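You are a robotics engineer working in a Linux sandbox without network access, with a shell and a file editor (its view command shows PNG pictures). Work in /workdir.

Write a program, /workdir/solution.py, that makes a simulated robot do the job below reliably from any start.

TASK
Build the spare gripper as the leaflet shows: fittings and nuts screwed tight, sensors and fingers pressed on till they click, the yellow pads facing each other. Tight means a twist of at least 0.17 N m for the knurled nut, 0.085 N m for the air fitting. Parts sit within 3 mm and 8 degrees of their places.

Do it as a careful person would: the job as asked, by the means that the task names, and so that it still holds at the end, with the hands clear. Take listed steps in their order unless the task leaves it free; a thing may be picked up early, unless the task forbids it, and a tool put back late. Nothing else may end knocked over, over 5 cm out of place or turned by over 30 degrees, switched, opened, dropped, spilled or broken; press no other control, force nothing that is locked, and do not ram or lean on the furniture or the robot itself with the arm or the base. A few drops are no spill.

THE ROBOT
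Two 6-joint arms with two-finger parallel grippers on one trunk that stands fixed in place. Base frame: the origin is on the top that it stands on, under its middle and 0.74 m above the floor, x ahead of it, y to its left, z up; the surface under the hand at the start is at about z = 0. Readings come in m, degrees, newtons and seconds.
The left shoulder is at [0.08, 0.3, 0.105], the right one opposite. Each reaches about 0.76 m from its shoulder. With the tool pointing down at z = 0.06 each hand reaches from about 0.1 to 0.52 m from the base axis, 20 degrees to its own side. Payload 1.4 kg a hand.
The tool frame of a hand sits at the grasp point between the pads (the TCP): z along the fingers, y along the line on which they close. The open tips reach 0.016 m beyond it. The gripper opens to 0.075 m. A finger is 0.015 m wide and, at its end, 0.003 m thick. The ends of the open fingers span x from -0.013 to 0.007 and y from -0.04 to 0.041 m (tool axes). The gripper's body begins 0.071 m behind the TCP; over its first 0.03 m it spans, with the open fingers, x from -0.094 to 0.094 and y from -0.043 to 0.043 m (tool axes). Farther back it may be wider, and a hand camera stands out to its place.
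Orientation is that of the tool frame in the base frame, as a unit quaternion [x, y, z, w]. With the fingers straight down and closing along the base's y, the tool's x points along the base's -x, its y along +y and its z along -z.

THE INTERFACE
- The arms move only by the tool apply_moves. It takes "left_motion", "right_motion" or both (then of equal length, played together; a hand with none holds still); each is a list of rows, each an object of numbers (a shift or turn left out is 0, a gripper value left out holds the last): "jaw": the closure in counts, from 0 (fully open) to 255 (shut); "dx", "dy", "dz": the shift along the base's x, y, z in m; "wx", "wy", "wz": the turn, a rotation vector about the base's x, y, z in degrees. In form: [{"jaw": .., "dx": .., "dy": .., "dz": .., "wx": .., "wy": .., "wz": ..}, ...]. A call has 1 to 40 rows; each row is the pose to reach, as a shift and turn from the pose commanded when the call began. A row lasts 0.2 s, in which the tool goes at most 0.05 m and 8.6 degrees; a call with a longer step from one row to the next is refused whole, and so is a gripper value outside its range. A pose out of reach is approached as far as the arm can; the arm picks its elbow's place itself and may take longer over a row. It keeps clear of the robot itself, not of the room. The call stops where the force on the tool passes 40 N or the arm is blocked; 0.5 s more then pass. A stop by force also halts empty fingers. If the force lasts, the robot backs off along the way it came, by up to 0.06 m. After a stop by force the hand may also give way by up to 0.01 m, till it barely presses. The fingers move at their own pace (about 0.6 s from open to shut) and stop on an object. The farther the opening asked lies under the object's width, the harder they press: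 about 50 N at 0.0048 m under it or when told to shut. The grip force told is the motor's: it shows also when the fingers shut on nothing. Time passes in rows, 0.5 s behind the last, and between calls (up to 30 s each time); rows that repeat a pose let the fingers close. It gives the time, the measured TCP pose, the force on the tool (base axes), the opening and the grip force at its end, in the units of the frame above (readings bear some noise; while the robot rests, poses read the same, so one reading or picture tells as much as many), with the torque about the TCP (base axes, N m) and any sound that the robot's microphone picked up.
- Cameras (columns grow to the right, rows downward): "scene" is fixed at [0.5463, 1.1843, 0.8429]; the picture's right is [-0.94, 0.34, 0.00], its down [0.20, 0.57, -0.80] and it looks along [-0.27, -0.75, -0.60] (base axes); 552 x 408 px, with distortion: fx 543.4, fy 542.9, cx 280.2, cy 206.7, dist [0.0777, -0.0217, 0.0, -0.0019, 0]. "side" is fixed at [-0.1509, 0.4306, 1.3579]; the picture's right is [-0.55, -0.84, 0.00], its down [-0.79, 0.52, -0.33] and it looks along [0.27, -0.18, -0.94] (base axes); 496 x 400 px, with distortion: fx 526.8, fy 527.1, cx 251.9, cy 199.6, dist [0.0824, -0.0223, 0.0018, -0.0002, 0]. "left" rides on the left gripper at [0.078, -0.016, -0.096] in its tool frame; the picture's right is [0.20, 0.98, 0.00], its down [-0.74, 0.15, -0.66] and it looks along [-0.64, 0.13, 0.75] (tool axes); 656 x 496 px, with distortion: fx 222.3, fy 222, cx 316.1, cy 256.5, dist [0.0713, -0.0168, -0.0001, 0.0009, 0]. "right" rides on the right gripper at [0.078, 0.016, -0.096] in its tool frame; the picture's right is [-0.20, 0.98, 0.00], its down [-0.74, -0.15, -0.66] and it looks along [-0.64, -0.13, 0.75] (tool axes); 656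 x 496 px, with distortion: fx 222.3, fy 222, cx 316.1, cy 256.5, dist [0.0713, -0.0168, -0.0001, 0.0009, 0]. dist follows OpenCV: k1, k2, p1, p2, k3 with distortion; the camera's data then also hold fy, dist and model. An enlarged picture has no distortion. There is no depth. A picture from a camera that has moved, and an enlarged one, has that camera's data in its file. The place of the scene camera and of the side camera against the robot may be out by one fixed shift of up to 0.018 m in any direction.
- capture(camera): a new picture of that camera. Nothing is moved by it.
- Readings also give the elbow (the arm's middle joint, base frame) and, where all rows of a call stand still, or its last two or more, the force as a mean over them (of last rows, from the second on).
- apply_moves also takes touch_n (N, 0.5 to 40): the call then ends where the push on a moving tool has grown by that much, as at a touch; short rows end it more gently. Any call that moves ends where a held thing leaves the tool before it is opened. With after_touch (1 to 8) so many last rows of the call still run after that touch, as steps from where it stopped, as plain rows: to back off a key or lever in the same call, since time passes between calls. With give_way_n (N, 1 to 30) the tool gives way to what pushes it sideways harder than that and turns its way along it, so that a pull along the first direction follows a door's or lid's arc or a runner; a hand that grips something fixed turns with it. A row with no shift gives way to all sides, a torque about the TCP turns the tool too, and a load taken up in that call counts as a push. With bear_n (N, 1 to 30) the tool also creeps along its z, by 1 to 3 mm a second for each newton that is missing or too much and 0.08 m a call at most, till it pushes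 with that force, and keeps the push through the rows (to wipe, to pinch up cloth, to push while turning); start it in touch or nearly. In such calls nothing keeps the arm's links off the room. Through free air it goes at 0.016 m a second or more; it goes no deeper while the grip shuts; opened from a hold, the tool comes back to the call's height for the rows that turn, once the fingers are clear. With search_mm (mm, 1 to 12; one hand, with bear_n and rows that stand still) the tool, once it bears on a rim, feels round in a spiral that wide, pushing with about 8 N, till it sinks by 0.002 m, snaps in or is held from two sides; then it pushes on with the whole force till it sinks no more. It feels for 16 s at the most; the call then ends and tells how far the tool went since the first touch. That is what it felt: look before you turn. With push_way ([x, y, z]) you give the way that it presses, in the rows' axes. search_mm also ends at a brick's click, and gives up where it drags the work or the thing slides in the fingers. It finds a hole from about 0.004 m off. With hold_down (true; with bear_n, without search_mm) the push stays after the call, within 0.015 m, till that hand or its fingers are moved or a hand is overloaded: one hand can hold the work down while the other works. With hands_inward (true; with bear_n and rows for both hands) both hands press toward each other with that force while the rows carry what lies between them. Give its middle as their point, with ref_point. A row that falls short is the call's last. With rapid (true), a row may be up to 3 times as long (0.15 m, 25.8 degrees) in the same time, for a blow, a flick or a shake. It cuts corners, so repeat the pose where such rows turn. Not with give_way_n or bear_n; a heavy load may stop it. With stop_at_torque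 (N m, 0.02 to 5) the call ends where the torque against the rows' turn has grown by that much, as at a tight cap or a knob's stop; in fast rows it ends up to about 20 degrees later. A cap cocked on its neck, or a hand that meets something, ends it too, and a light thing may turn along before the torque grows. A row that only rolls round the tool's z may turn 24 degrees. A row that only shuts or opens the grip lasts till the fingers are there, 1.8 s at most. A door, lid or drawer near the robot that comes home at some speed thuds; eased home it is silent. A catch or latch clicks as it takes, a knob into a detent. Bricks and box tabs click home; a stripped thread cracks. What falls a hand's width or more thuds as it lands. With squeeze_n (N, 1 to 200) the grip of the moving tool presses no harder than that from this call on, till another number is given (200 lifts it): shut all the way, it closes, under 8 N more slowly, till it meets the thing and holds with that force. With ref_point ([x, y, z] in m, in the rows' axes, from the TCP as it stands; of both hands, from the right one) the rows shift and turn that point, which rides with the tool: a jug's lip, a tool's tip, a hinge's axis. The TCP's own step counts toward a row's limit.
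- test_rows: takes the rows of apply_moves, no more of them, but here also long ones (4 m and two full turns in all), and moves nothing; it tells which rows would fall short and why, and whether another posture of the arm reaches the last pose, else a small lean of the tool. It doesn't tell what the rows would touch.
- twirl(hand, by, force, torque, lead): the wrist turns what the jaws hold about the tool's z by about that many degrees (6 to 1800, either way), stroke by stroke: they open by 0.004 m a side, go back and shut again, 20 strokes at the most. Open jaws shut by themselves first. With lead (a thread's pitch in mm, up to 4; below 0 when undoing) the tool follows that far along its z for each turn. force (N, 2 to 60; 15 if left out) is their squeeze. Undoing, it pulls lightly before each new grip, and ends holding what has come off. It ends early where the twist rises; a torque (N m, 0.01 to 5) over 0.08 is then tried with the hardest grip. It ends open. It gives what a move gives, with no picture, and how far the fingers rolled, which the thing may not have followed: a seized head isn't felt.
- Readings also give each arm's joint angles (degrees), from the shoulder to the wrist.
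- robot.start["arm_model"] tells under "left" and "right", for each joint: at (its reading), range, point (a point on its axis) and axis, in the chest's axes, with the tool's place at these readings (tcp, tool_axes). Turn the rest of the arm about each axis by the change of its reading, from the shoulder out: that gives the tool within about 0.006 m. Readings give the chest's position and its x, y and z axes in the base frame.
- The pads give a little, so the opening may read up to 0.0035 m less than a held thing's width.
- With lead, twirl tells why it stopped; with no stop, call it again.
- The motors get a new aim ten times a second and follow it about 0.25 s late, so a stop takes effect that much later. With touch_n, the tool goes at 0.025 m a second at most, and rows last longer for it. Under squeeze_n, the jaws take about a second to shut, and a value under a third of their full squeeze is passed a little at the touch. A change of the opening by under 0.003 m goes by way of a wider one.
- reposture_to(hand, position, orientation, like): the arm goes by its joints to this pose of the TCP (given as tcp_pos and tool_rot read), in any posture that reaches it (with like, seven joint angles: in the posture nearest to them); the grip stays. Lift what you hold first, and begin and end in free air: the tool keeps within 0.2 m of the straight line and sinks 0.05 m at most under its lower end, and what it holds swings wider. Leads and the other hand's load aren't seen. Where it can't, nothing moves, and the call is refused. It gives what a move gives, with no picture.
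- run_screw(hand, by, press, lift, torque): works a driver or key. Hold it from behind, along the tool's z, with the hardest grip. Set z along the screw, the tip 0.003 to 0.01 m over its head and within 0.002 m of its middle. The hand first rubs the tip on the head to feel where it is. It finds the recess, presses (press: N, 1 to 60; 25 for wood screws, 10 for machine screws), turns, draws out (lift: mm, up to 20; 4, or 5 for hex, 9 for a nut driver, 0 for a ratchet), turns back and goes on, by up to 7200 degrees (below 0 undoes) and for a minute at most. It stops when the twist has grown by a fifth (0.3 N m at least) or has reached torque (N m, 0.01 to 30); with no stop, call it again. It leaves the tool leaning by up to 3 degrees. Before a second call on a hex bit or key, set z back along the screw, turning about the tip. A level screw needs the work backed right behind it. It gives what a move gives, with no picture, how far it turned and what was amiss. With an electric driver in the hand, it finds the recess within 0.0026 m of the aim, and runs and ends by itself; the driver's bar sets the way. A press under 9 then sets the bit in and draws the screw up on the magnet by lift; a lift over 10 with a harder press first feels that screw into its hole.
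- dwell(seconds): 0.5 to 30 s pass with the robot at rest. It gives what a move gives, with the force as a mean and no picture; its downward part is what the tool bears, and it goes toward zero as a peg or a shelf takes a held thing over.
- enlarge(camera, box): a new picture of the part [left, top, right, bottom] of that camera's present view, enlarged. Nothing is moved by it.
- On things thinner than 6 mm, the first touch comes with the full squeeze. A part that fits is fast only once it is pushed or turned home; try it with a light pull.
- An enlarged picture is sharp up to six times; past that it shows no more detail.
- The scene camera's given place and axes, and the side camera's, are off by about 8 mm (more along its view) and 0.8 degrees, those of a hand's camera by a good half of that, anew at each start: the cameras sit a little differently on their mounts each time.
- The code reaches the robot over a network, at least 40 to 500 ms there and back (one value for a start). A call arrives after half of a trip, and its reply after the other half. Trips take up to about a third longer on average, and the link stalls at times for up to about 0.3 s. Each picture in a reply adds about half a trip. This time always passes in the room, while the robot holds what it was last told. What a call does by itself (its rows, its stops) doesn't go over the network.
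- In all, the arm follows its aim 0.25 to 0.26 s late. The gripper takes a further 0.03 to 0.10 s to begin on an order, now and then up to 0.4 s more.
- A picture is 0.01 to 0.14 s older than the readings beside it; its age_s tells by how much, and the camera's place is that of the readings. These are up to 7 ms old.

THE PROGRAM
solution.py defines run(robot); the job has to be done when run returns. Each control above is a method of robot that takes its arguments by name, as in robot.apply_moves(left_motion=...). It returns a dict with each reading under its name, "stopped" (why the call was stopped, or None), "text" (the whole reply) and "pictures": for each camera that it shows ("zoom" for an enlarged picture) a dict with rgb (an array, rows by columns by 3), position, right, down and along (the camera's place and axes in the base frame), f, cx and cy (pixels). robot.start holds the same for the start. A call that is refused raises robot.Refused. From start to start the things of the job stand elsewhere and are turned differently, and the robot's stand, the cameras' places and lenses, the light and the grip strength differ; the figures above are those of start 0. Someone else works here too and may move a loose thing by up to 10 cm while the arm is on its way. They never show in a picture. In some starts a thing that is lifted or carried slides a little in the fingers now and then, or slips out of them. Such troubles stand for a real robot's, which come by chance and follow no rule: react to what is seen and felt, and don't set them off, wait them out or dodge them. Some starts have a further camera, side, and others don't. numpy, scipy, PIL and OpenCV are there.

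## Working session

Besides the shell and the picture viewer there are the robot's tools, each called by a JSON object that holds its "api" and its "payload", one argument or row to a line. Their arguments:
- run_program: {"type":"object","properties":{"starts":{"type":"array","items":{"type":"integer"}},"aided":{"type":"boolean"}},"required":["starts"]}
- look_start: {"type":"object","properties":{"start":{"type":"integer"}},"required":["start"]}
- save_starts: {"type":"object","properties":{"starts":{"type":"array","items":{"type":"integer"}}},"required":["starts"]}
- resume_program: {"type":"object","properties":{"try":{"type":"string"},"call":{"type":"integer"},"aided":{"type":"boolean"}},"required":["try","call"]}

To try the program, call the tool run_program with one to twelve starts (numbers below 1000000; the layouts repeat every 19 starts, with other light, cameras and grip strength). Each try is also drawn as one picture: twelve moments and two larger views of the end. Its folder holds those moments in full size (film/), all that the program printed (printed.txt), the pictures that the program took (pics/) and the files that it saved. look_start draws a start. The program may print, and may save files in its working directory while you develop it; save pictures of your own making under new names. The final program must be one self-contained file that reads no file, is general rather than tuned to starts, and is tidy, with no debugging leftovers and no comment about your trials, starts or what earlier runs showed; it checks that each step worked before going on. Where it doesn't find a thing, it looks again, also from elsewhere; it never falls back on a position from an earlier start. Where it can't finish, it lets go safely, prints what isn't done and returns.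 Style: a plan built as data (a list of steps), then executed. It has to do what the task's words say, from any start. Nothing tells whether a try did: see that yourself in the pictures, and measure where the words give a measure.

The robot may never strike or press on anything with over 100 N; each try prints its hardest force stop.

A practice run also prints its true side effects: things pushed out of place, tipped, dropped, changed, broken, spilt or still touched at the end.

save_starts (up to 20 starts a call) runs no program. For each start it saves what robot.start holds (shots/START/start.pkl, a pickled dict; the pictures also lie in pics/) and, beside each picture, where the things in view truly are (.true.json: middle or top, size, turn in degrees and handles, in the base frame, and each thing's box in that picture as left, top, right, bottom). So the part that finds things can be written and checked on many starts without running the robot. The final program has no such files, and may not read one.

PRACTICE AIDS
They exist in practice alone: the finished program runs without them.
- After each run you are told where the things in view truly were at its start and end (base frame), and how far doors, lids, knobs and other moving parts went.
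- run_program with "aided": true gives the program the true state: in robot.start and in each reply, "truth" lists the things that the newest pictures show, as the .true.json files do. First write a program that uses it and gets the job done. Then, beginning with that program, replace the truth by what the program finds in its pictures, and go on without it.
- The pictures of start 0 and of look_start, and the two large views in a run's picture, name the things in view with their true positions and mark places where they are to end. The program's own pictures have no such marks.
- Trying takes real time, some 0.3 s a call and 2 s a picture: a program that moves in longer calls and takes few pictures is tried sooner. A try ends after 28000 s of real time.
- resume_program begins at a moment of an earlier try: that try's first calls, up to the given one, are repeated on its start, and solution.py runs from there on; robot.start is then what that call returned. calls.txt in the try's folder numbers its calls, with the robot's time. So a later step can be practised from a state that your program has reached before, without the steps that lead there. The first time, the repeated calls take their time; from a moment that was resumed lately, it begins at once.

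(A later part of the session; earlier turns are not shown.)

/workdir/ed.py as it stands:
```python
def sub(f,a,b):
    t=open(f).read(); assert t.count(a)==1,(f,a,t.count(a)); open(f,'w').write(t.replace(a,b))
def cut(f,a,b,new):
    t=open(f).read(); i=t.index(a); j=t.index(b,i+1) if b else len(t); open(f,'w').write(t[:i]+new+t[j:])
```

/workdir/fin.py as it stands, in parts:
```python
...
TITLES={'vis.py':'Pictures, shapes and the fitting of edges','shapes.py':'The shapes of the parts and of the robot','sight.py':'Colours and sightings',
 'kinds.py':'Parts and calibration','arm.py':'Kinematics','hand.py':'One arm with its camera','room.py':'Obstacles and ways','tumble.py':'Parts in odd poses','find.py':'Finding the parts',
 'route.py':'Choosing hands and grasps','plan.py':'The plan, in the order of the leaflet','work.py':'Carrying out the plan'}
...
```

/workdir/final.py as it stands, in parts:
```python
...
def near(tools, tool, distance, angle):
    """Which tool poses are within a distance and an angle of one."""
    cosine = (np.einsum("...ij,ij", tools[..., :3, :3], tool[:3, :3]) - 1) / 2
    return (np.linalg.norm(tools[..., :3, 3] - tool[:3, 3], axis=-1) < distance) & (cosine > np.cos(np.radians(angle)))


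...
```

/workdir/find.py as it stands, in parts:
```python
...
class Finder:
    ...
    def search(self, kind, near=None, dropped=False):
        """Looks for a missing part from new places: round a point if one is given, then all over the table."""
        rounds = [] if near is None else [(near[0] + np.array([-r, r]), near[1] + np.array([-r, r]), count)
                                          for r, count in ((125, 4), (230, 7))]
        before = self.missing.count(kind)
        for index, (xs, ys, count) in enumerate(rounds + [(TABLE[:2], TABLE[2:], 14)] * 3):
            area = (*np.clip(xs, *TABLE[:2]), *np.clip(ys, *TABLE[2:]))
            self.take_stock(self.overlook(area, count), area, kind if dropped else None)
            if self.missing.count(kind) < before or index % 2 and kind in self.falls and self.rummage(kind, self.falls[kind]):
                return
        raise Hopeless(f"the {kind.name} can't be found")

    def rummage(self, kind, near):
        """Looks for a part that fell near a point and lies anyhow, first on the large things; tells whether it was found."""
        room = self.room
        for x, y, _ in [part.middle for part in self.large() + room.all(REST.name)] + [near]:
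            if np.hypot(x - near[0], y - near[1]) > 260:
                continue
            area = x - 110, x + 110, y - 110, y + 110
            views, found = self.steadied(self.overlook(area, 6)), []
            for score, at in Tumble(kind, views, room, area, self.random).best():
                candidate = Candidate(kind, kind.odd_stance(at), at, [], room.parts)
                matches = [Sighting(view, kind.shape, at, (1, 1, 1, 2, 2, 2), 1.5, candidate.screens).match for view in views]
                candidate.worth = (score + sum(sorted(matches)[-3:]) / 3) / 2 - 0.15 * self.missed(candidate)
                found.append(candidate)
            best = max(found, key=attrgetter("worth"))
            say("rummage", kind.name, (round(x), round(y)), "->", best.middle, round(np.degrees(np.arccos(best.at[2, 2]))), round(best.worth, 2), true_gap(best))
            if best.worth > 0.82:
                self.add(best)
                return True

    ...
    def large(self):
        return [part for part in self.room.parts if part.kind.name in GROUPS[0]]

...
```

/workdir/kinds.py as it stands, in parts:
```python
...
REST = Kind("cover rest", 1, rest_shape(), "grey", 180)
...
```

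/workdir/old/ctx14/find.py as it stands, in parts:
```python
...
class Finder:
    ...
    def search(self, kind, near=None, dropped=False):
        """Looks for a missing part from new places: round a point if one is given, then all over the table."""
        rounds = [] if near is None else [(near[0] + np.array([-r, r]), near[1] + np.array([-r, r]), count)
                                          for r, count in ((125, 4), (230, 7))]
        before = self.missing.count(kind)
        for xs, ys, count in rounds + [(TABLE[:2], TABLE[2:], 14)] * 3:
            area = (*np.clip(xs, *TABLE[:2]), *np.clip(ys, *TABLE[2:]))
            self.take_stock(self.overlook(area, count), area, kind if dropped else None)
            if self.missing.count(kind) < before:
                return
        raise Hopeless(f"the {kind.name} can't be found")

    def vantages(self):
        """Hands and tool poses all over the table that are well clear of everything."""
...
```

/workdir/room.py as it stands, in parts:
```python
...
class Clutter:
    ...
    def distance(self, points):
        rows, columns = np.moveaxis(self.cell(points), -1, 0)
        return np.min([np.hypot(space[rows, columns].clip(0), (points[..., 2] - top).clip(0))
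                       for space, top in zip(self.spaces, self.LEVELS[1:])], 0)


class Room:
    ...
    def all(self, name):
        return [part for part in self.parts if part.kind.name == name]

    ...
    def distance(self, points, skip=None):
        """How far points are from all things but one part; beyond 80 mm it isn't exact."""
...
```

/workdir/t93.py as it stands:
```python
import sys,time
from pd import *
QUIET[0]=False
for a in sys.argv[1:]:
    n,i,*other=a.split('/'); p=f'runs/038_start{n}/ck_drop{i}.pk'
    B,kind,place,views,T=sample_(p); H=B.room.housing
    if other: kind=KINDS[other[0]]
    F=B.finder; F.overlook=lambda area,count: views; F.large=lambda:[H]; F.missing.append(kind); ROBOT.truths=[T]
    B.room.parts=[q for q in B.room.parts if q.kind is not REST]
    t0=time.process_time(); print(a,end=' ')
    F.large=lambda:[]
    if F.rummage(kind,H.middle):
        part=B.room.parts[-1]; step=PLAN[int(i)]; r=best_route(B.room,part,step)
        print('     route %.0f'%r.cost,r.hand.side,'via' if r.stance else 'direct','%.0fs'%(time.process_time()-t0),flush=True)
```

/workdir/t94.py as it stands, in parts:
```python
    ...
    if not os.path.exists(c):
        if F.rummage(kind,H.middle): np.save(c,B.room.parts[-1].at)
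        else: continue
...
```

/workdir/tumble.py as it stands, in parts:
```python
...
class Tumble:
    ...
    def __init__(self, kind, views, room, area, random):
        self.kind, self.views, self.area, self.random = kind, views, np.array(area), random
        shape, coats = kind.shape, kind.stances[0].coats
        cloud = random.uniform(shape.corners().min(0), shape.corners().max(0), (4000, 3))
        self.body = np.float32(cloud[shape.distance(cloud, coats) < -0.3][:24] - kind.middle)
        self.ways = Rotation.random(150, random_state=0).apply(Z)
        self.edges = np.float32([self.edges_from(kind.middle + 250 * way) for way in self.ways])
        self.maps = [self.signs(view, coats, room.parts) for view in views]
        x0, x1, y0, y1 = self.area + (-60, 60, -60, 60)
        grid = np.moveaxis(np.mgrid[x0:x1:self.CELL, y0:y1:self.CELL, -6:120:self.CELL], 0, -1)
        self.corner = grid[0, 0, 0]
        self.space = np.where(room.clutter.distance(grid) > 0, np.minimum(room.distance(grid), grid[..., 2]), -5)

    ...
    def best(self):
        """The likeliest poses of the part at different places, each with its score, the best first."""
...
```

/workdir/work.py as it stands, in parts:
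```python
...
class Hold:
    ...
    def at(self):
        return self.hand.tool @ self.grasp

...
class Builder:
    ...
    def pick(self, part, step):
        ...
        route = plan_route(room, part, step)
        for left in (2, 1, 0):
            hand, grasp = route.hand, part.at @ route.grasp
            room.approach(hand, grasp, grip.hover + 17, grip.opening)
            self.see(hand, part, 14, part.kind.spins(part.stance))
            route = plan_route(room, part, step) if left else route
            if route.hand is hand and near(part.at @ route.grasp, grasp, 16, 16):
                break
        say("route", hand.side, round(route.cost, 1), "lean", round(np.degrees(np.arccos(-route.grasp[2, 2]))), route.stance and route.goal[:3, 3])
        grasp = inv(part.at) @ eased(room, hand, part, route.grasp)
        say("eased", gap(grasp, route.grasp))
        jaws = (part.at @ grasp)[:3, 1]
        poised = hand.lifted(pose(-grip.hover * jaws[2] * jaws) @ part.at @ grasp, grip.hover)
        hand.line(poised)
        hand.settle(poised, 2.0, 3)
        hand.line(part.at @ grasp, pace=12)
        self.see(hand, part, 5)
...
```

View /workdir/v/a.png

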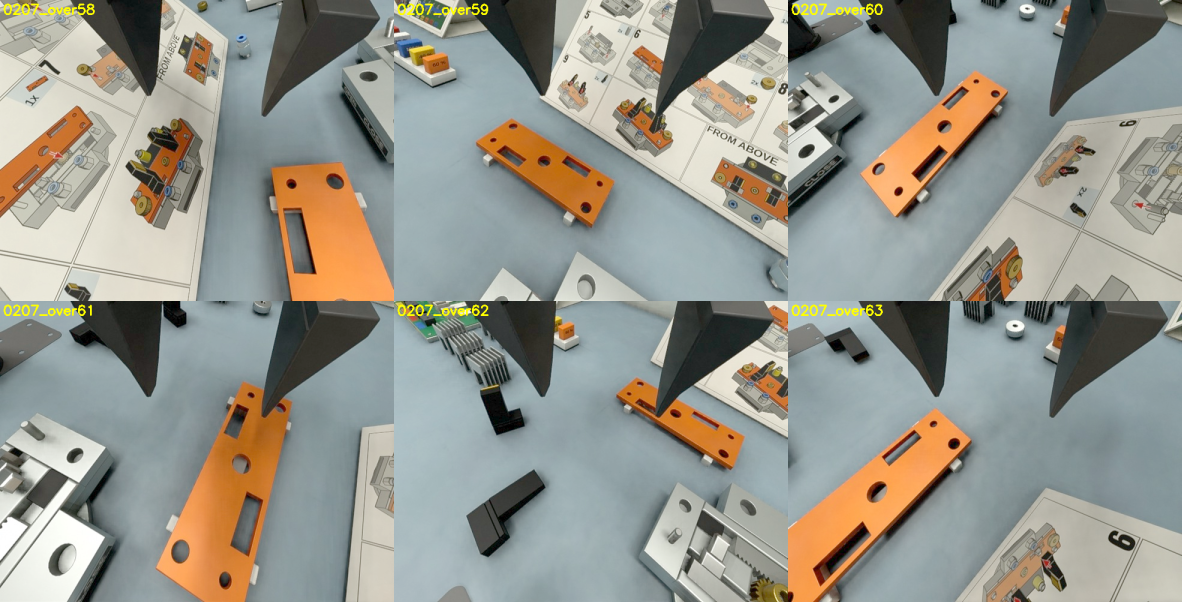

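```bash
cd /workdir && python3 - <<'E'
from ed import *
sub('tumble.py','''room.clutter.distance(grid) > 0,''','''room.clutter.distance(grid) > 15,''')
sub('find.py','''            if self.missing.count(kind) < before or index % 2 and kind in self.falls and self.rummage(kind, self.falls[kind]):
                return
''','''            if self.missing.count(kind) < before:
                return
            if index % 2 and kind in self.falls and self.rummage(kind, self.falls[kind], 0.87 - 0.05 * index):
                return
''')
sub('find.py','''    def rummage(self, kind, near):
        """Looks for a part that fell near a point and lies anyhow, first on the large things; tells whether it was found."""
        room = self.room
        for x, y, _ in [part.middle for part in self.large() + room.all(REST.name)] + [near]:
            if np.hypot(x - near[0], y - near[1]) > 260:
                continue
''','''    def rummage(self, kind, near, least):
        """Looks for a part that fell near a point and lies anyhow, first on the large things; tells whether it was found."""
        room, apart = self.room, lambda place: np.linalg.norm((place - near)[:2])
        places = [part.middle for part in self.large() + room.all(REST.name) if apart(part.middle) < 260]
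        for x, y, _ in sorted(places, key=apart) + [near]:
''')
sub('find.py','''best.worth > 0.82:''','''best.worth > least:''')
sub('work.py','''np.arccos(-route.grasp[2, 2])''','''np.arccos(-route.grasp[2, 2].clip(-1, 1))''')
sub('find.py','''np.arccos(best.at[2, 2])''','''np.arccos(best.at[2, 2].clip(-1, 1))''')
E
sed -i 's/F.rummage(kind,H.middle)/F.rummage(kind,H.middle,0.72)/' t93.py t94.py
./mk.py x5.py; ls runs/038_*/ck_drop*.pk | sed 's/runs.038_start//; s/.ck_drop/\//; s/.pk//' | tr '\n' ' '; (OMP_NUM_THREADS=1 python3 t93.py 333/7 338/7 328/4 338/5 > /tmp/a.txt 2>&1 &  OMP_NUM_THREADS=1 python3 t93.py 332/13 328/7 335/0/rack 335/0 >/tmp/b.txt 2>&1; wait); echo; grep -v ^found /tmp/a.txt /tmp/b.txt
```

```text
328/4 328/5 328/7 329/4 329/5 329/7 330/10 330/11 330/12 330/13 330/8 330/9 331/4 331/5 331/7 332/10 332/11 332/12 332/13 332/8 332/9 333/4 333/7 334/7 335/0 335/2 335/3 336/7 338/4 338/5 338/7 339/10 339/11 339/12 339/13 339/8 339/9 
/tmp/a.txt:333/7 rummage cover (248, 296) -> [281.74 313.76  54.04] 27 1.34 true [0.3 0.2] yaw 177.0 tilt 26
/tmp/a.txt:     route 138 left direct 40s
/tmp/a.txt:338/7 rummage cover (358, 3) -> [340.79  47.67  51.86] 22 1.31 true [0.2 0.3] yaw 78.0 tilt 24
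/tmp/a.txt:     route 95 left direct 40s
/tmp/a.txt:328/4 rummage rack (381, 207) -> [368.93 224.47  26.77] 154 0.79 true [ 7.1 -7.5] yaw -107.0 tilt 65
/tmp/a.txt:     route 173 left via 40s
/tmp/a.txt:338/5 rummage dowel (358, 3) -> [340.87  22.18  46.24] 93 0.85 true [86.1 15.8] yaw 108.0 tilt 90
/tmp/a.txt:     route 117 right via 38s
/tmp/b.txt:332/13 rummage finger (362, 106) -> [345.77 121.61  67.18] 88 1.19 true [ 2.2 -2.6] yaw 37.0 tilt 89
/tmp/b.txt:     route inf left direct 40s
/tmp/b.txt:328/7 rummage cover (381, 207) -> [397.47 244.92  54.14] 13 1.31 true [-0.5 -5.9] yaw -108.0 tilt 13
/tmp/b.txt:     route 65 left direct 39s
/tmp/b.txt:335/0/rack rummage rack (351, 186) -> [386.27 175.71  30.89] 143 0.7 
/tmp/b.txt:335/0 rummage fitting (351, 186) -> [326.76 147.91  48.94] 89 0.91 true [0.2 1.1] yaw -94.0 tilt 90
/tmp/b.txt:     route 88 left via 40s
```

```bash
cd /workdir
./fin.py; wc solution.py; awk 'length>130' solution.py | head; grep -n "say(\|note(\|debug\|ROBOT\|open(" solution.py | head; cp solution.py old/ctx15/final_040.py
```

```text
unused total in overlay
unused total in overlay
unused score in sweep
unused score in sweep
undefined set()
2336 lines; long: []
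  2335  14788 121237 solution.py
```

{"api": "run_program", "payload": {
  "starts": [348,349,350,351,352,353,354,355,356,357,358,359],
  "aided": false
}}

```text
start 348: the program ran to its end; ended at 1138 s after 838 calls; force stops 0; side effects: none; picture: runs/040_start348/film.png
truly, at the start (base frame, m): gripper housing middle [0.361, -0.192, 0.03], turned -102.0 degrees; pinion middle [0.163, -0.325, 0.013], turned -131.0 degrees; gripper cover middle [0.459, 0.065, 0.016], turned -98.0 degrees; toothed jaw middle [0.261, 0.024, 0.018], turned -87.0 degrees; dowel pin middle [0.448, -0.357, 0.014], turned 8.0 degrees; toothed jaw middle [0.248, 0.171, 0.018], turned -133.0 degrees; dowel pin middle [0.268, -0.331, 0.014], turned -38.0 degrees; gripper finger middle [0.059, -0.073, 0.034], turned 69.0 degrees; knurled nut middle [0.327, -0.381, 0.009], turned 153.0 degrees; air fitting middle [0.259, -0.408, 0.018], turned 170.0 degrees; jaw sensor middle [0.481, -0.411, 0.024], turned 3.0 degrees; gripper finger middle [0.172, -0.2, 0.034], turned -170.0 degrees; knurled nut middle [0.189, -0.455, 0.009], turned 101.0 degrees; air fitting middle [0.311, -0.522, 0.009], turned 111.0 degrees; jaw sensor middle [0.475, -0.231, 0.024], turned 174.0 degrees; yellow load plug middle [0.448, 0.297, 0.028], turned 0.0 degrees
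truly, at the end (base frame, m): gripper housing middle [0.359, -0.191, 0.03], turned -102.0 degrees; pinion middle [0.361, -0.192, 0.039], turned 23.0 degrees; gripper cover middle [0.362, -0.193, 0.042], turned -101.0 degrees; toothed jaw middle [0.346, -0.179, 0.044], turned -101.0 degrees; dowel pin middle [0.393, -0.126, 0.04], turned 41.0 degrees; toothed jaw middle [0.376, -0.205, 0.044], turned 78.0 degrees; dowel pin middle [0.33, -0.258, 0.04], turned -20.0 degrees; gripper finger middle [0.362, -0.227, 0.082], turned 79.0 degrees; knurled nut middle [0.361, -0.264, 0.055], turned -170.0 degrees; air fitting middle [0.303, -0.206, 0.048], turned -142.0 degrees; jaw sensor middle [0.417, -0.178, 0.044], turned 157.0 degrees; gripper finger middle [0.36, -0.157, 0.082], turned -101.0 degrees; knurled nut middle [0.362, -0.12, 0.055], turned -172.0 degrees; air fitting middle [0.313, -0.157, 0.048], turned -142.0 degrees; jaw sensor middle [0.407, -0.227, 0.044], turned 116.0 degrees; heat sink middle [0.283, 0.33, 0.027], turned -93.0 degrees
The gripper is built.

start 349: the program ran to its end; ended at 1277 s after 885 calls; force stops 0; side effects: none; picture: runs/040_start349/film.png
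truly, at the start (base frame, m): gripper housing middle [0.303, 0.172, 0.03], turned 9.0 degrees; pinion middle [0.178, 0.269, 0.013], turned 168.0 degrees; gripper cover middle [0.374, 0.373, 0.016], turned -57.0 degrees; toothed jaw middle [0.335, 0.521, 0.018], turned 149.0 degrees; dowel pin middle [0.426, -0.043, 0.014], turned -70.0 degrees; toothed jaw middle [0.025, 0.444, 0.018], turned 54.0 degrees; dowel pin middle [0.194, 0.012, 0.014], turned -30.0 degrees; gripper finger middle [0.145, 0.414, 0.034], turned 139.0 degrees; knurled nut middle [0.157, 0.087, 0.009], turned 111.0 degrees; air fitting middle [0.475, -0.077, 0.018], turned 28.0 degrees; jaw sensor middle [0.368, -0.114, 0.024], turned 122.0 degrees; gripper finger middle [0.424, 0.555, 0.034], turned -133.0 degrees; knurled nut middle [0.259, 0.011, 0.009], turned -125.0 degrees; air fitting middle [0.14, -0.008, 0.018], turned 55.0 degrees; jaw sensor middle [0.207, -0.064, 0.024], turned 173.0 degrees; cover rest middle [0.374, 0.373, 0.006], turned -57.0 degrees
truly, at the end (base frame, m): gripper housing middle [0.304, 0.175, 0.03], turned 8.0 degrees; pinion middle [0.303, 0.178, 0.039], turned 131.0 degrees; gripper cover middle [0.304, 0.179, 0.042], turned 8.0 degrees; toothed jaw middle [0.296, 0.16, 0.044], turned 7.0 degrees; dowel pin middle [0.231, 0.186, 0.04], turned 57.0 degrees; toothed jaw middle [0.311, 0.196, 0.044], turned -172.0 degrees; dowel pin middle [0.376, 0.17, 0.04], turned -23.0 degrees; gripper finger middle [0.27, 0.166, 0.082], turned 8.0 degrees; knurled nut middle [0.235, 0.154, 0.055], turned 78.0 degrees; air fitting middle [0.286, 0.121, 0.048], turned 132.0 degrees; jaw sensor middle [0.272, 0.226, 0.044], turned 54.0 degrees; gripper finger middle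 [0.337, 0.19, 0.082], turned -171.0 degrees; knurled nut middle [0.372, 0.201, 0.055], turned -40.0 degrees; air fitting middle [0.335, 0.128, 0.048], turned 104.0 degrees; jaw sensor middle [0.321, 0.233, 0.044], turned -148.0 degrees; cover rest middle [0.374, 0.373, 0.006], turned -57.0 degrees
The gripper is built.

start 350: the program ran to its end; ended at 1591 s after 633 calls; force stops 2, the hardest at 40 N; side effects: none; picture: runs/040_start350/film.png
truly, at the start (base frame, m): gripper housing middle [0.177, -0.008, 0.03], turned 19.0 degrees; pinion middle [0.018, 0.08, 0.013], turned 46.0 degrees; gripper cover middle [0.37, 0.163, 0.016], turned -88.0 degrees; toothed jaw middle [0.339, -0.072, 0.018], turned -26.0 degrees; dowel pin middle [0.36, -0.38, 0.014], turned 11.0 degrees; toothed jaw middle [0.225, 0.324, 0.018], turned 79.0 degrees; dowel pin middle [0.34, -0.449, 0.014], turned 164.0 degrees; gripper finger middle [0.386, 0.312, 0.034], turned 69.0 degrees; knurled nut middle [0.214, -0.384, 0.009], turned 1.0 degrees; air fitting middle [0.369, -0.184, 0.018], turned -14.0 degrees; jaw sensor middle [0.393, -0.243, 0.024], turned 12.0 degrees; gripper finger middle [0.207, 0.23, 0.034], turned 97.0 degrees; knurled nut middle [0.235, -0.455, 0.009], turned -41.0 degrees; air fitting middle [0.071, -0.127, 0.018], turned -128.0 degrees; jaw sensor middle [0.323, -0.139, 0.024], turned -165.0 degrees; pin holder middle [0.303, -0.32, 0.013], turned -90.0 degrees
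truly, at the end (base frame, m): gripper housing middle [0.173, -0.005, 0.03], turned 17.0 degrees; pinion middle [0.166, 0.01, 0.036], turned -89.0 degrees; gripper cover middle [0.37, 0.163, 0.016], turned -88.0 degrees; toothed jaw middle [0.339, -0.072, 0.018], turned -26.0 degrees; dowel pin middle [0.36, -0.38, 0.014], turned 11.0 degrees; toothed jaw middle [0.225, 0.324, 0.018], turned 79.0 degrees; dowel pin middle [0.34, -0.449, 0.014], turned 164.0 degrees; gripper finger middle [0.386, 0.312, 0.034], turned 69.0 degrees; knurled nut middle [0.214, -0.384, 0.009], turned 1.0 degrees; air fitting middle [0.212, -0.046, 0.048], turned 8.0 degrees; jaw sensor middle [0.393, -0.243, 0.024], turned 12.0 degrees; gripper finger middle [0.207, 0.23, 0.034], turned 97.0 degrees; knurled nut middle [0.235, -0.455, 0.009], turned -41.0 degrees; air fitting middle [0.165, -0.061, 0.048], turned -51.0 degrees; jaw sensor middle [0.323, -0.139, 0.024], turned -165.0 degrees; heat sink middle [0.183, 0.408, 0.027], turned -86.0 degrees
pinion: there is no clear way for the right arm
pinion: there is no clear way for the left arm
pinion: the pinion has left the fingers
pinion: the fingers don't get down to the pinion
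pinion: the pinion isn't where it was
pinion: the fingers don't get down to the pinion
pinion: the fingers don't get down to the pinion
pinion: the pinion isn't where it was
Giving up: the pinion can't be found.
Not done: pinion, first toothed jaw, second toothed jaw, first dowel pin, second dowel pin, cover, first knurled nut, second knurled nut, first sensor, second sensor, first finger, second finger

start 351: the program ran to its end; ended at 1325 s after 936 calls; force stops 0; side effects: none; picture: runs/040_start351/film.png
truly, at the start (base frame, m): gripper housing middle [0.364, 0.103, 0.03], turned -93.0 degrees; pinion middle [0.369, -0.274, 0.013], turned 58.0 degrees; gripper cover middle [0.401, 0.362, 0.016], turned -95.0 degrees; toothed jaw middle [0.346, 0.511, 0.018], turned 176.0 degrees; dowel pin middle [0.497, -0.122, 0.014], turned -109.0 degrees; toothed jaw middle [0.412, -0.015, 0.018], turned -176.0 degrees; dowel pin middle [0.507, -0.268, 0.014], turned 34.0 degrees; gripper finger middle [0.227, 0.083, 0.034], turned 18.0 degrees; knurled nut middle [0.499, -0.184, 0.009], turned -147.0 degrees; air fitting middle [0.287, -0.194, 0.018], turned -111.0 degrees; jaw sensor middle [0.121, -0.167, 0.024], turned 65.0 degrees; gripper finger middle [0.247, 0.234, 0.034], turned 152.0 degrees; knurled nut middle [0.274, -0.044, 0.009], turned -62.0 degrees; air fitting middle [0.37, -0.323, 0.018], turned 24.0 degrees; jaw sensor middle [0.204, -0.126, 0.024], turned -143.0 degrees; cover rest middle [0.401, 0.362, 0.006], turned -95.0 degrees
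truly, at the end (base frame, m): gripper housing middle [0.361, 0.105, 0.03], turned -96.0 degrees; pinion middle [0.363, 0.104, 0.039], turned 144.0 degrees; gripper cover middle [0.363, 0.104, 0.042], turned 83.0 degrees; toothed jaw middle [0.347, 0.117, 0.044], turned -96.0 degrees; dowel pin middle [0.389, 0.173, 0.04], turned 7.0 degrees; toothed jaw middle [0.379, 0.092, 0.044], turned 84.0 degrees; dowel pin middle [0.337, 0.036, 0.04], turned 119.0 degrees; gripper finger middle [0.359, 0.14, 0.082], turned -96.0 degrees; knurled nut middle [0.357, 0.177, 0.055], turned 21.0 degrees; air fitting middle [0.307, 0.086, 0.048], turned -55.0 degrees; jaw sensor middle [0.418, 0.123, 0.044], turned 44.0 degrees; gripper finger middle [0.367, 0.069, 0.082], turned 84.0 degrees; knurled nut middle [0.369, 0.032, 0.055], turned 28.0 degrees; air fitting middle [0.313, 0.135, 0.048], turned 105.0 degrees; jaw sensor middle [0.412, 0.074, 0.044], turned -88.0 degrees; cover rest middle [0.401, 0.362, 0.006], turned -95.0 degrees
The gripper is built.

start 352: the program ran to its end; ended at 1597 s after 1087 calls; force stops 0; side effects: none; picture: runs/040_start352/film.png
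truly, at the start (base frame, m): gripper housing middle [0.25, 0.297, 0.03], turned -21.0 degrees; pinion middle [0.232, -0.171, 0.013], turned -14.0 degrees; gripper cover middle [0.428, 0.441, 0.016], turned -82.0 degrees; toothed jaw middle [0.325, 0.569, 0.018], turned -22.0 degrees; dowel pin middle [0.334, -0.089, 0.014], turned 171.0 degrees; toothed jaw middle [0.124, 0.45, 0.018], turned -20.0 degrees; dowel pin middle [0.344, -0.155, 0.014], turned 137.0 degrees; gripper finger middle [0.111, 0.565, 0.034], turned -169.0 degrees; knurled nut middle [0.206, -0.037, 0.009], turned -169.0 degrees; air fitting middle [0.182, 0.041, 0.018], turned 19.0 degrees; jaw sensor middle [0.477, -0.066, 0.024], turned 144.0 degrees; gripper finger middle [0.509, 0.436, 0.034], turned -19.0 degrees; knurled nut middle [0.306, 0.033, 0.009], turned -175.0 degrees; air fitting middle [0.259, -0.015, 0.018], turned -173.0 degrees; jaw sensor middle [0.205, -0.213, 0.024], turned 174.0 degrees; cover rest middle [0.428, 0.441, 0.006], turned -82.0 degrees
truly, at the end (base frame, m): gripper housing middle [0.252, 0.295, 0.03], turned -21.0 degrees; pinion middle [0.253, 0.297, 0.039], turned -65.0 degrees; gripper cover middle [0.253, 0.296, 0.042], turned 159.0 degrees; toothed jaw middle [0.267, 0.31, 0.044], turned 159.0 degrees; dowel pin middle [0.313, 0.255, 0.04], turned -31.0 degrees; toothed jaw middle [0.237, 0.284, 0.044], turned -20.0 degrees; dowel pin middle [0.193, 0.339, 0.04], turned -50.0 degrees; gripper finger middle [0.217, 0.302, 0.082], turned -20.0 degrees; knurled nut middle [0.181, 0.309, 0.055], turned -148.0 degrees; air fitting middle [0.21, 0.255, 0.048], turned 160.0 degrees; jaw sensor middle [0.294, 0.337, 0.044], turned -146.0 degrees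; gripper finger middle [0.287, 0.293, 0.082], turned 160.0 degrees; knurled nut middle [0.324, 0.285, 0.055], turned -135.0 degrees; air fitting middle [0.257, 0.238, 0.048], turned -135.0 degrees; jaw sensor middle [0.248, 0.355, 0.044], turned 155.0 degrees; cover rest middle [0.428, 0.441, 0.006], turned -82.0 degrees
first sensor: the first sensor didn't click
second sensor: the second sensor didn't click
The gripper is built.

start 353: the program ran to its end; ended at 1399 s after 1038 calls; force stops 0; side effects: none; picture: runs/040_start353/film.png
truly, at the start (base frame, m): gripper housing middle [0.314, 0.106, 0.03], turned -81.0 degrees; pinion middle [0.494, 0.174, 0.013], turned -143.0 degrees; gripper cover middle [0.452, 0.291, 0.016], turned -84.0 degrees; toothed jaw middle [0.315, 0.308, 0.018], turned 94.0 degrees; dowel pin middle [0.497, -0.028, 0.014], turned 45.0 degrees; toothed jaw middle [0.444, 0.437, 0.018], turned 78.0 degrees; dowel pin middle [0.207, 0.037, 0.014], turned 12.0 degrees; gripper finger middle [0.2, 0.481, 0.034], turned -65.0 degrees; knurled nut middle [0.259, -0.02, 0.009], turned 114.0 degrees; air fitting middle [0.46, 0.08, 0.018], turned -64.0 degrees; jaw sensor middle [0.363, -0.045, 0.024], turned 138.0 degrees; gripper finger middle [0.148, 0.358, 0.034], turned 158.0 degrees; knurled nut middle [0.445, -0.302, 0.009], turned -168.0 degrees; air fitting middle [0.17, -0.08, 0.018], turned -86.0 degrees; jaw sensor middle [0.119, -0.185, 0.024], turned -43.0 degrees; cover rest middle [0.452, 0.291, 0.006], turned -84.0 degrees
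truly, at the end (base frame, m): gripper housing middle [0.312, 0.106, 0.03], turned -80.0 degrees; pinion middle [0.315, 0.107, 0.039], turned 165.0 degrees; gripper cover middle [0.314, 0.107, 0.042], turned -80.0 degrees; toothed jaw middle [0.333, 0.101, 0.044], turned 100.0 degrees; dowel pin middle [0.32, 0.18, 0.04], turned 70.0 degrees; toothed jaw middle [0.296, 0.115, 0.044], turned -80.0 degrees; dowel pin middle [0.309, 0.034, 0.04], turned 7.0 degrees; gripper finger middle [0.301, 0.141, 0.082], turned -80.0 degrees; knurled nut middle [0.341, 0.039, 0.055], turned 115.0 degrees; air fitting middle [0.266, 0.073, 0.048], turned 30.0 degrees; jaw sensor middle [0.37, 0.091, 0.044], turned 14.0 degrees; gripper finger middle [0.329, 0.075, 0.082], turned 101.0 degrees; knurled nut middle [0.288, 0.174, 0.055], turned -44.0 degrees; air fitting middle [0.257, 0.122, 0.048], turned -90.0 degrees; jaw sensor middle [0.362, 0.141, 0.044], turned 92.0 degrees; pin holder middle [0.403, -0.17, 0.013], turned -90.0 degrees
pinion: the pinion isn't where it was
second sensor: the second sensor didn't click
second finger: the fingers don't get down to the finger
second finger: there is no clear way for the left arm
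The gripper is built.

start 354: the program ran to its end; ended at 1224 s after 918 calls; force stops 1, the hardest at 40 N; side effects: none; picture: runs/040_start354/film.png
truly, at the start (base frame, m): gripper housing middle [0.352, 0.186, 0.03], turned -79.0 degrees; pinion middle [0.339, 0.024, 0.013], turned -92.0 degrees; gripper cover middle [0.426, 0.453, 0.016], turned -95.0 degrees; toothed jaw middle [0.32, 0.533, 0.018], turned 176.0 degrees; dowel pin middle [0.409, -0.18, 0.014], turned -163.0 degrees; toothed jaw middle [0.289, 0.374, 0.018], turned 116.0 degrees; dowel pin middle [0.278, -0.193, 0.014], turned -32.0 degrees; gripper finger middle [0.183, 0.353, 0.034], turned -1.0 degrees; knurled nut middle [0.196, -0.101, 0.009], turned -173.0 degrees; air fitting middle [0.208, 0.004, 0.018], turned -145.0 degrees; jaw sensor middle [0.484, 0.123, 0.024], turned 72.0 degrees; gripper finger middle [0.462, 0.309, 0.034], turned -2.0 degrees; knurled nut middle [0.145, 0.005, 0.009], turned -121.0 degrees; air fitting middle [0.463, -0.097, 0.018], turned -36.0 degrees; jaw sensor middle [0.262, -0.079, 0.024], turned 21.0 degrees; cover rest middle [0.426, 0.453, 0.006], turned -95.0 degrees
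truly, at the end (base frame, m): gripper housing middle [0.35, 0.19, 0.03], turned -79.0 degrees; pinion middle [0.352, 0.19, 0.039], turned -124.0 degrees; gripper cover middle [0.351, 0.189, 0.042], turned 101.0 degrees; toothed jaw middle [0.371, 0.184, 0.044], turned 101.0 degrees; dowel pin middle [0.348, 0.117, 0.04], turned -120.0 degrees; toothed jaw middle [0.333, 0.198, 0.044], turned -79.0 degrees; dowel pin middle [0.356, 0.263, 0.04], turned 56.0 degrees; gripper finger middle [0.366, 0.158, 0.082], turned 101.0 degrees; knurled nut middle [0.379, 0.123, 0.055], turned -163.0 degrees; air fitting middle [0.304, 0.155, 0.048], turned -147.0 degrees; jaw sensor middle [0.398, 0.225, 0.044], turned 174.0 degrees; gripper finger middle [0.338, 0.223, 0.082], turned -80.0 degrees; knurled nut middle [0.325, 0.257, 0.055], turned -70.0 degrees; air fitting middle [0.294, 0.204, 0.048], turned 47.0 degrees; jaw sensor middle [0.408, 0.175, 0.044], turned 2.0 degrees; cover rest middle [0.426, 0.453, 0.006], turned -95.0 degrees
second dowel pin: the dowel isn't where it was
The gripper is built.

start 355: the program ran to its end; ended at 1129 s after 880 calls; force stops 0; side effects: none; picture: runs/040_start355/film.png
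truly, at the start (base frame, m): gripper housing middle [0.264, 0.083, 0.03], turned -39.0 degrees; pinion middle [0.443, 0.097, 0.013], turned -124.0 degrees; gripper cover middle [0.433, 0.34, 0.016], turned -61.0 degrees; toothed jaw middle [0.315, 0.447, 0.018], turned -59.0 degrees; dowel pin middle [0.207, -0.255, 0.014], turned -11.0 degrees; toothed jaw middle [0.303, 0.342, 0.018], turned -135.0 degrees; dowel pin middle [0.255, -0.236, 0.014], turned -41.0 degrees; gripper finger middle [0.539, 0.423, 0.034], turned -178.0 degrees; knurled nut middle [0.253, -0.34, 0.009], turned 8.0 degrees; air fitting middle [0.513, 0.119, 0.018], turned 16.0 degrees; jaw sensor middle [0.506, 0.024, 0.024], turned -82.0 degrees; gripper finger middle [0.453, 0.21, 0.034], turned -143.0 degrees; knurled nut middle [0.471, -0.322, 0.009], turned -6.0 degrees; air fitting middle [0.27, -0.109, 0.018], turned 152.0 degrees; jaw sensor middle [0.435, -0.077, 0.024], turned 64.0 degrees; cover rest middle [0.433, 0.34, 0.006], turned -61.0 degrees
truly, at the end (base frame, m): gripper housing middle [0.259, 0.08, 0.03], turned -40.0 degrees; pinion middle [0.26, 0.082, 0.039], turned -177.0 degrees; gripper cover middle [0.26, 0.082, 0.042], turned -40.0 degrees; toothed jaw middle [0.241, 0.075, 0.044], turned -39.0 degrees; dowel pin middle [0.217, 0.141, 0.04], turned -22.0 degrees; toothed jaw middle [0.279, 0.089, 0.044], turned 140.0 degrees; dowel pin middle [0.303, 0.023, 0.04], turned 71.0 degrees; gripper finger middle [0.292, 0.066, 0.082], turned 139.0 degrees; knurled nut middle [0.197, 0.117, 0.055], turned 109.0 degrees; air fitting middle [0.207, 0.056, 0.048], turned -108.0 degrees; jaw sensor middle [0.275, 0.138, 0.044], turned 27.0 degrees; gripper finger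 middle [0.228, 0.098, 0.082], turned -39.0 degrees; knurled nut middle [0.324, 0.047, 0.055], turned 35.0 degrees; air fitting middle [0.245, 0.024, 0.048], turned -171.0 degrees; jaw sensor middle [0.313, 0.106, 0.044], turned 159.0 degrees; cover rest middle [0.433, 0.34, 0.006], turned -61.0 degrees
The gripper is built.

start 356: the program ran to its end; ended at 1166 s after 598 calls; force stops 3, the hardest at 43 N; side effects: none; picture: runs/040_start356/film.png
truly, at the start (base frame, m): gripper housing middle [0.287, 0.223, 0.03], turned -96.0 degrees; pinion middle [0.408, -0.032, 0.013], turned 31.0 degrees; gripper cover middle [0.269, 0.44, 0.016], turned -68.0 degrees; toothed jaw middle [0.36, 0.069, 0.018], turned 11.0 degrees; dowel pin middle [0.086, 0.038, 0.014], turned -41.0 degrees; toothed jaw middle [0.144, 0.136, 0.018], turned -98.0 degrees; dowel pin middle [0.417, 0.211, 0.014], turned -122.0 degrees; gripper finger middle [-0.003, 0.42, 0.034], turned 105.0 degrees; knurled nut middle [0.246, 0.065, 0.009], turned 128.0 degrees; air fitting middle [0.128, -0.01, 0.018], turned 13.0 degrees; jaw sensor middle [0.365, -0.218, 0.024], turned -9.0 degrees; gripper finger middle [0.134, 0.542, 0.034], turned 94.0 degrees; knurled nut middle [0.058, 0.159, 0.009], turned -67.0 degrees; air fitting middle [0.201, 0.069, 0.018], turned 8.0 degrees; jaw sensor middle [0.12, 0.037, 0.024], turned -155.0 degrees; cover rest middle [0.269, 0.44, 0.006], turned -68.0 degrees
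truly, at the end (base frame, m): gripper housing middle [0.284, 0.242, 0.03], turned -78.0 degrees; pinion middle [0.286, 0.242, 0.039], turned 88.0 degrees; gripper cover middle [0.298, 0.333, 0.004], turned 176.0 degrees; toothed jaw middle [0.306, 0.234, 0.044], turned 102.0 degrees; dowel pin middle [0.289, 0.315, 0.04], turned 69.0 degrees; toothed jaw middle [0.267, 0.247, 0.044], turned -78.0 degrees; dowel pin middle [0.284, 0.169, 0.04], turned -35.0 degrees; gripper finger middle [-0.003, 0.42, 0.034], turned 105.0 degrees; knurled nut middle [0.246, 0.065, 0.009], turned 128.0 degrees; air fitting middle [0.228, 0.255, 0.048], turned 76.0 degrees; jaw sensor middle [0.365, -0.218, 0.024], turned -9.0 degrees; gripper finger middle [0.134, 0.542, 0.034], turned 94.0 degrees; knurled nut middle [0.058, 0.159, 0.009], turned -67.0 degrees; air fitting middle [0.239, 0.206, 0.048], turned 2.0 degrees; jaw sensor middle [0.12, 0.037, 0.024], turned -155.0 degrees; cover rest middle [0.277, 0.435, 0.006], turned -76.0 degrees
cover: the cover has left the fingers
cover: the cover isn't where it was
cover: the cover isn't where it was
cover: the left hand doesn't get to its place
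cover: the left hand doesn't get to its place
cover: the left hand doesn't get to its place
cover: the left hand doesn't get to its place
cover: the left hand doesn't get to its place
cover: the left hand doesn't get to its place
cover: the left hand doesn't get to its place
cover: the cover isn't where it was
cover: there is no clear way for the left arm
Giving up: the cover went wrong too often.
Not done: cover, first knurled nut, second knurled nut, first sensor, second sensor, first finger, second finger

start 357: the program ran to its end; ended at 1119 s after 842 calls; force stops 0; side effects: none; picture: runs/040_start357/film.png
truly, at the start (base frame, m): gripper housing middle [0.358, 0.004, 0.03], turned 64.0 degrees; pinion middle [0.508, -0.122, 0.013], turned 48.0 degrees; gripper cover middle [0.414, 0.239, 0.016], turned -116.0 degrees; toothed jaw middle [0.282, 0.34, 0.018], turned 121.0 degrees; dowel pin middle [0.227, -0.242, 0.014], turned 10.0 degrees; toothed jaw middle [0.299, -0.143, 0.018], turned 11.0 degrees; dowel pin middle [0.491, -0.068, 0.014], turned 74.0 degrees; gripper finger middle [0.195, 0.279, 0.034], turned 126.0 degrees; knurled nut middle [0.535, -0.3, 0.009], turned 175.0 degrees; air fitting middle [0.209, -0.092, 0.018], turned 160.0 degrees; jaw sensor middle [0.187, -0.17, 0.024], turned -138.0 degrees; gripper finger middle [0.224, 0.152, 0.034], turned -137.0 degrees; knurled nut middle [0.285, -0.397, 0.009], turned 32.0 degrees; air fitting middle [0.362, -0.367, 0.018], turned 134.0 degrees; jaw sensor middle [0.506, -0.199, 0.024], turned -59.0 degrees; pin holder middle [0.403, -0.27, 0.013], turned -90.0 degrees
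truly, at the end (base frame, m): gripper housing middle [0.362, 0.013, 0.03], turned 54.0 degrees; pinion middle [0.36, 0.014, 0.039], turned 27.0 degrees; gripper cover middle [0.36, 0.015, 0.042], turned 53.0 degrees; toothed jaw middle [0.351, 0.032, 0.044], turned -126.0 degrees; dowel pin middle [0.416, 0.061, 0.04], turned 169.0 degrees; toothed jaw middle [0.368, -0.004, 0.044], turned 54.0 degrees; dowel pin middle [0.303, -0.032, 0.04], turned -7.0 degrees; gripper finger middle [0.374, 0.046, 0.082], turned -126.0 degrees; knurled nut middle [0.329, -0.051, 0.055], turned 31.0 degrees; air fitting middle [0.418, 0.003, 0.048], turned -151.0 degrees; jaw sensor middle [0.333, 0.065, 0.044], turned 6.0 degrees; gripper finger middle [0.346, -0.018, 0.082], turned 53.0 degrees; knurled nut middle [0.39, 0.08, 0.055], turned 82.0 degrees; air fitting middle [0.389, -0.038, 0.048], turned -151.0 degrees; jaw sensor middle [0.303, 0.025, 0.044], turned 173.0 degrees; heat sink middle [0.283, 0.458, 0.027], turned -86.0 degrees
first knurled nut: the nut isn't where it was
The gripper is built.

start 358: the program ran to its end; ended at 1250 s after 852 calls; force stops 0; side effects: none; picture: runs/040_start358/film.png
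truly, at the start (base frame, m): gripper housing middle [0.332, 0.068, 0.03], turned -91.0 degrees; pinion middle [0.548, -0.272, 0.013], turned 22.0 degrees; gripper cover middle [0.371, 0.346, 0.016], turned -80.0 degrees; toothed jaw middle [0.227, 0.364, 0.018], turned -24.0 degrees; dowel pin middle [0.439, 0.173, 0.014], turned 156.0 degrees; toothed jaw middle [0.458, 0.329, 0.018], turned 74.0 degrees; dowel pin middle [0.475, -0.033, 0.014], turned 62.0 degrees; gripper finger middle [0.156, 0.427, 0.034], turned 24.0 degrees; knurled nut middle [0.215, 0.066, 0.009], turned -110.0 degrees; air fitting middle [0.179, -0.168, 0.018], turned -14.0 degrees; jaw sensor middle [0.156, 0.086, 0.024], turned 164.0 degrees; gripper finger middle [0.175, 0.182, 0.034], turned 170.0 degrees; knurled nut middle [0.305, -0.195, 0.009], turned -124.0 degrees; air fitting middle [0.388, -0.053, 0.018], turned -93.0 degrees; jaw sensor middle [0.363, -0.288, 0.024], turned -109.0 degrees; cover rest middle [0.371, 0.346, 0.006], turned -80.0 degrees
truly, at the end (base frame, m): gripper housing middle [0.331, 0.071, 0.03], turned -91.0 degrees; pinion middle [0.334, 0.07, 0.039], turned 37.0 degrees; gripper cover middle [0.333, 0.071, 0.042], turned -91.0 degrees; toothed jaw middle [0.316, 0.082, 0.044], turned -91.0 degrees; dowel pin middle [0.353, 0.142, 0.04], turned 169.0 degrees; toothed jaw middle [0.351, 0.061, 0.044], turned 89.0 degrees; dowel pin middle [0.314, 0.0, 0.04], turned -165.0 degrees; gripper finger middle [0.326, 0.106, 0.082], turned -91.0 degrees; knurled nut middle [0.347, -0.001, 0.055], turned -80.0 degrees; air fitting middle [0.28, 0.097, 0.048], turned 138.0 degrees; jaw sensor middle [0.385, 0.045, 0.044], turned -166.0 degrees; gripper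 finger middle [0.341, 0.037, 0.082], turned 89.0 degrees; knurled nut middle [0.321, 0.142, 0.055], turned -49.0 degrees; air fitting middle [0.279, 0.047, 0.048], turned -40.0 degrees; jaw sensor middle [0.386, 0.095, 0.044], turned 56.0 degrees; cover rest middle [0.371, 0.346, 0.006], turned -80.0 degrees
first dowel pin: the dowel isn't where it was
The gripper is built.

start 359: the program ran to its end; ended at 1554 s after 882 calls; force stops 0; side effects: none; picture: runs/040_start359/film.png
truly, at the start (base frame, m): gripper housing middle [0.243, 0.215, 0.03], turned 93.0 degrees; pinion middle [0.302, -0.009, 0.013], turned 154.0 degrees; gripper cover middle [0.368, 0.345, 0.016], turned -90.0 degrees; toothed jaw middle [0.223, 0.102, 0.018], turned -3.0 degrees; dowel pin middle [0.176, 0.04, 0.014], turned -103.0 degrees; toothed jaw middle [0.197, 0.379, 0.018], turned 180.0 degrees; dowel pin middle [0.341, -0.005, 0.014], turned 61.0 degrees; gripper finger middle [0.203, 0.509, 0.034], turned 67.0 degrees; knurled nut middle [0.498, -0.13, 0.009], turned -159.0 degrees; air fitting middle [0.448, -0.151, 0.018], turned -155.0 degrees; jaw sensor middle [0.22, -0.072, 0.024], turned 4.0 degrees; gripper finger middle [0.151, 0.411, 0.01], turned -6.0 degrees; knurled nut middle [0.349, 0.072, 0.009], turned -101.0 degrees; air fitting middle [0.409, 0.076, 0.018], turned 95.0 degrees; jaw sensor middle [0.183, -0.201, 0.024], turned 145.0 degrees; cover rest middle [0.368, 0.345, 0.006], turned -90.0 degrees
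truly, at the end (base frame, m): gripper housing middle [0.244, 0.214, 0.03], turned 92.0 degrees; pinion middle [0.242, 0.213, 0.039], turned -174.0 degrees; gripper cover middle [0.242, 0.214, 0.042], turned 92.0 degrees; toothed jaw middle [0.26, 0.205, 0.044], turned 92.0 degrees; dowel pin middle [0.226, 0.142, 0.04], turned -131.0 degrees; toothed jaw middle [0.224, 0.223, 0.044], turned -88.0 degrees; dowel pin middle [0.257, 0.285, 0.04], turned 109.0 degrees; gripper finger middle [0.251, 0.18, 0.082], turned 92.0 degrees; knurled nut middle [0.258, 0.143, 0.055], turned 102.0 degrees; air fitting middle [0.297, 0.191, 0.048], turned -6.0 degrees; jaw sensor middle [0.189, 0.237, 0.044], turned 68.0 degrees; gripper finger middle [0.233, 0.248, 0.082], turned -88.0 degrees; knurled nut middle [0.225, 0.284, 0.055], turned -61.0 degrees; air fitting middle [0.295, 0.241, 0.048], turned 173.0 degrees; jaw sensor middle [0.191, 0.187, 0.044], turned 74.0 degrees; cover rest middle [0.368, 0.345, 0.006], turned -90.0 degrees
first toothed jaw: the rack has left the fingers
The gripper is built.
```

View /workdir/runs/040_start356/film.png

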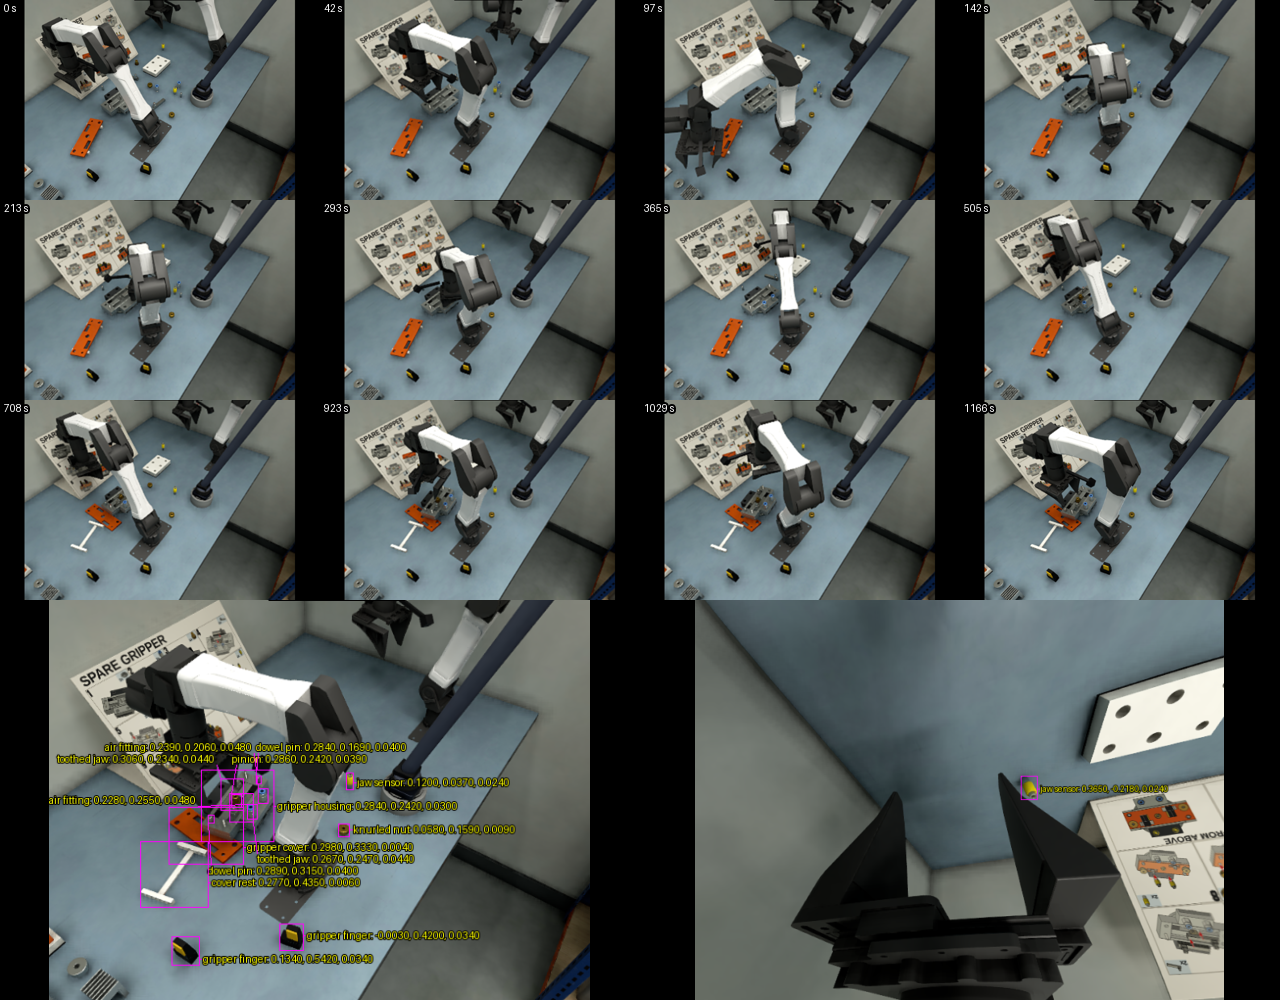

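```bash
cd /workdir; head -3 runs/040_start356/calls.txt | cut -c1-250; grep -n -i "left the tool\|stop" runs/040_start356/calls.txt runs/040_start350/calls.txt | cut -c1-250 | head -30; ls runs/040_start356/pics | wc -l
```

```text
1 1.7 s apply_moves
2 2.7 s apply_moves
3 3.0 s enlarge
358
```

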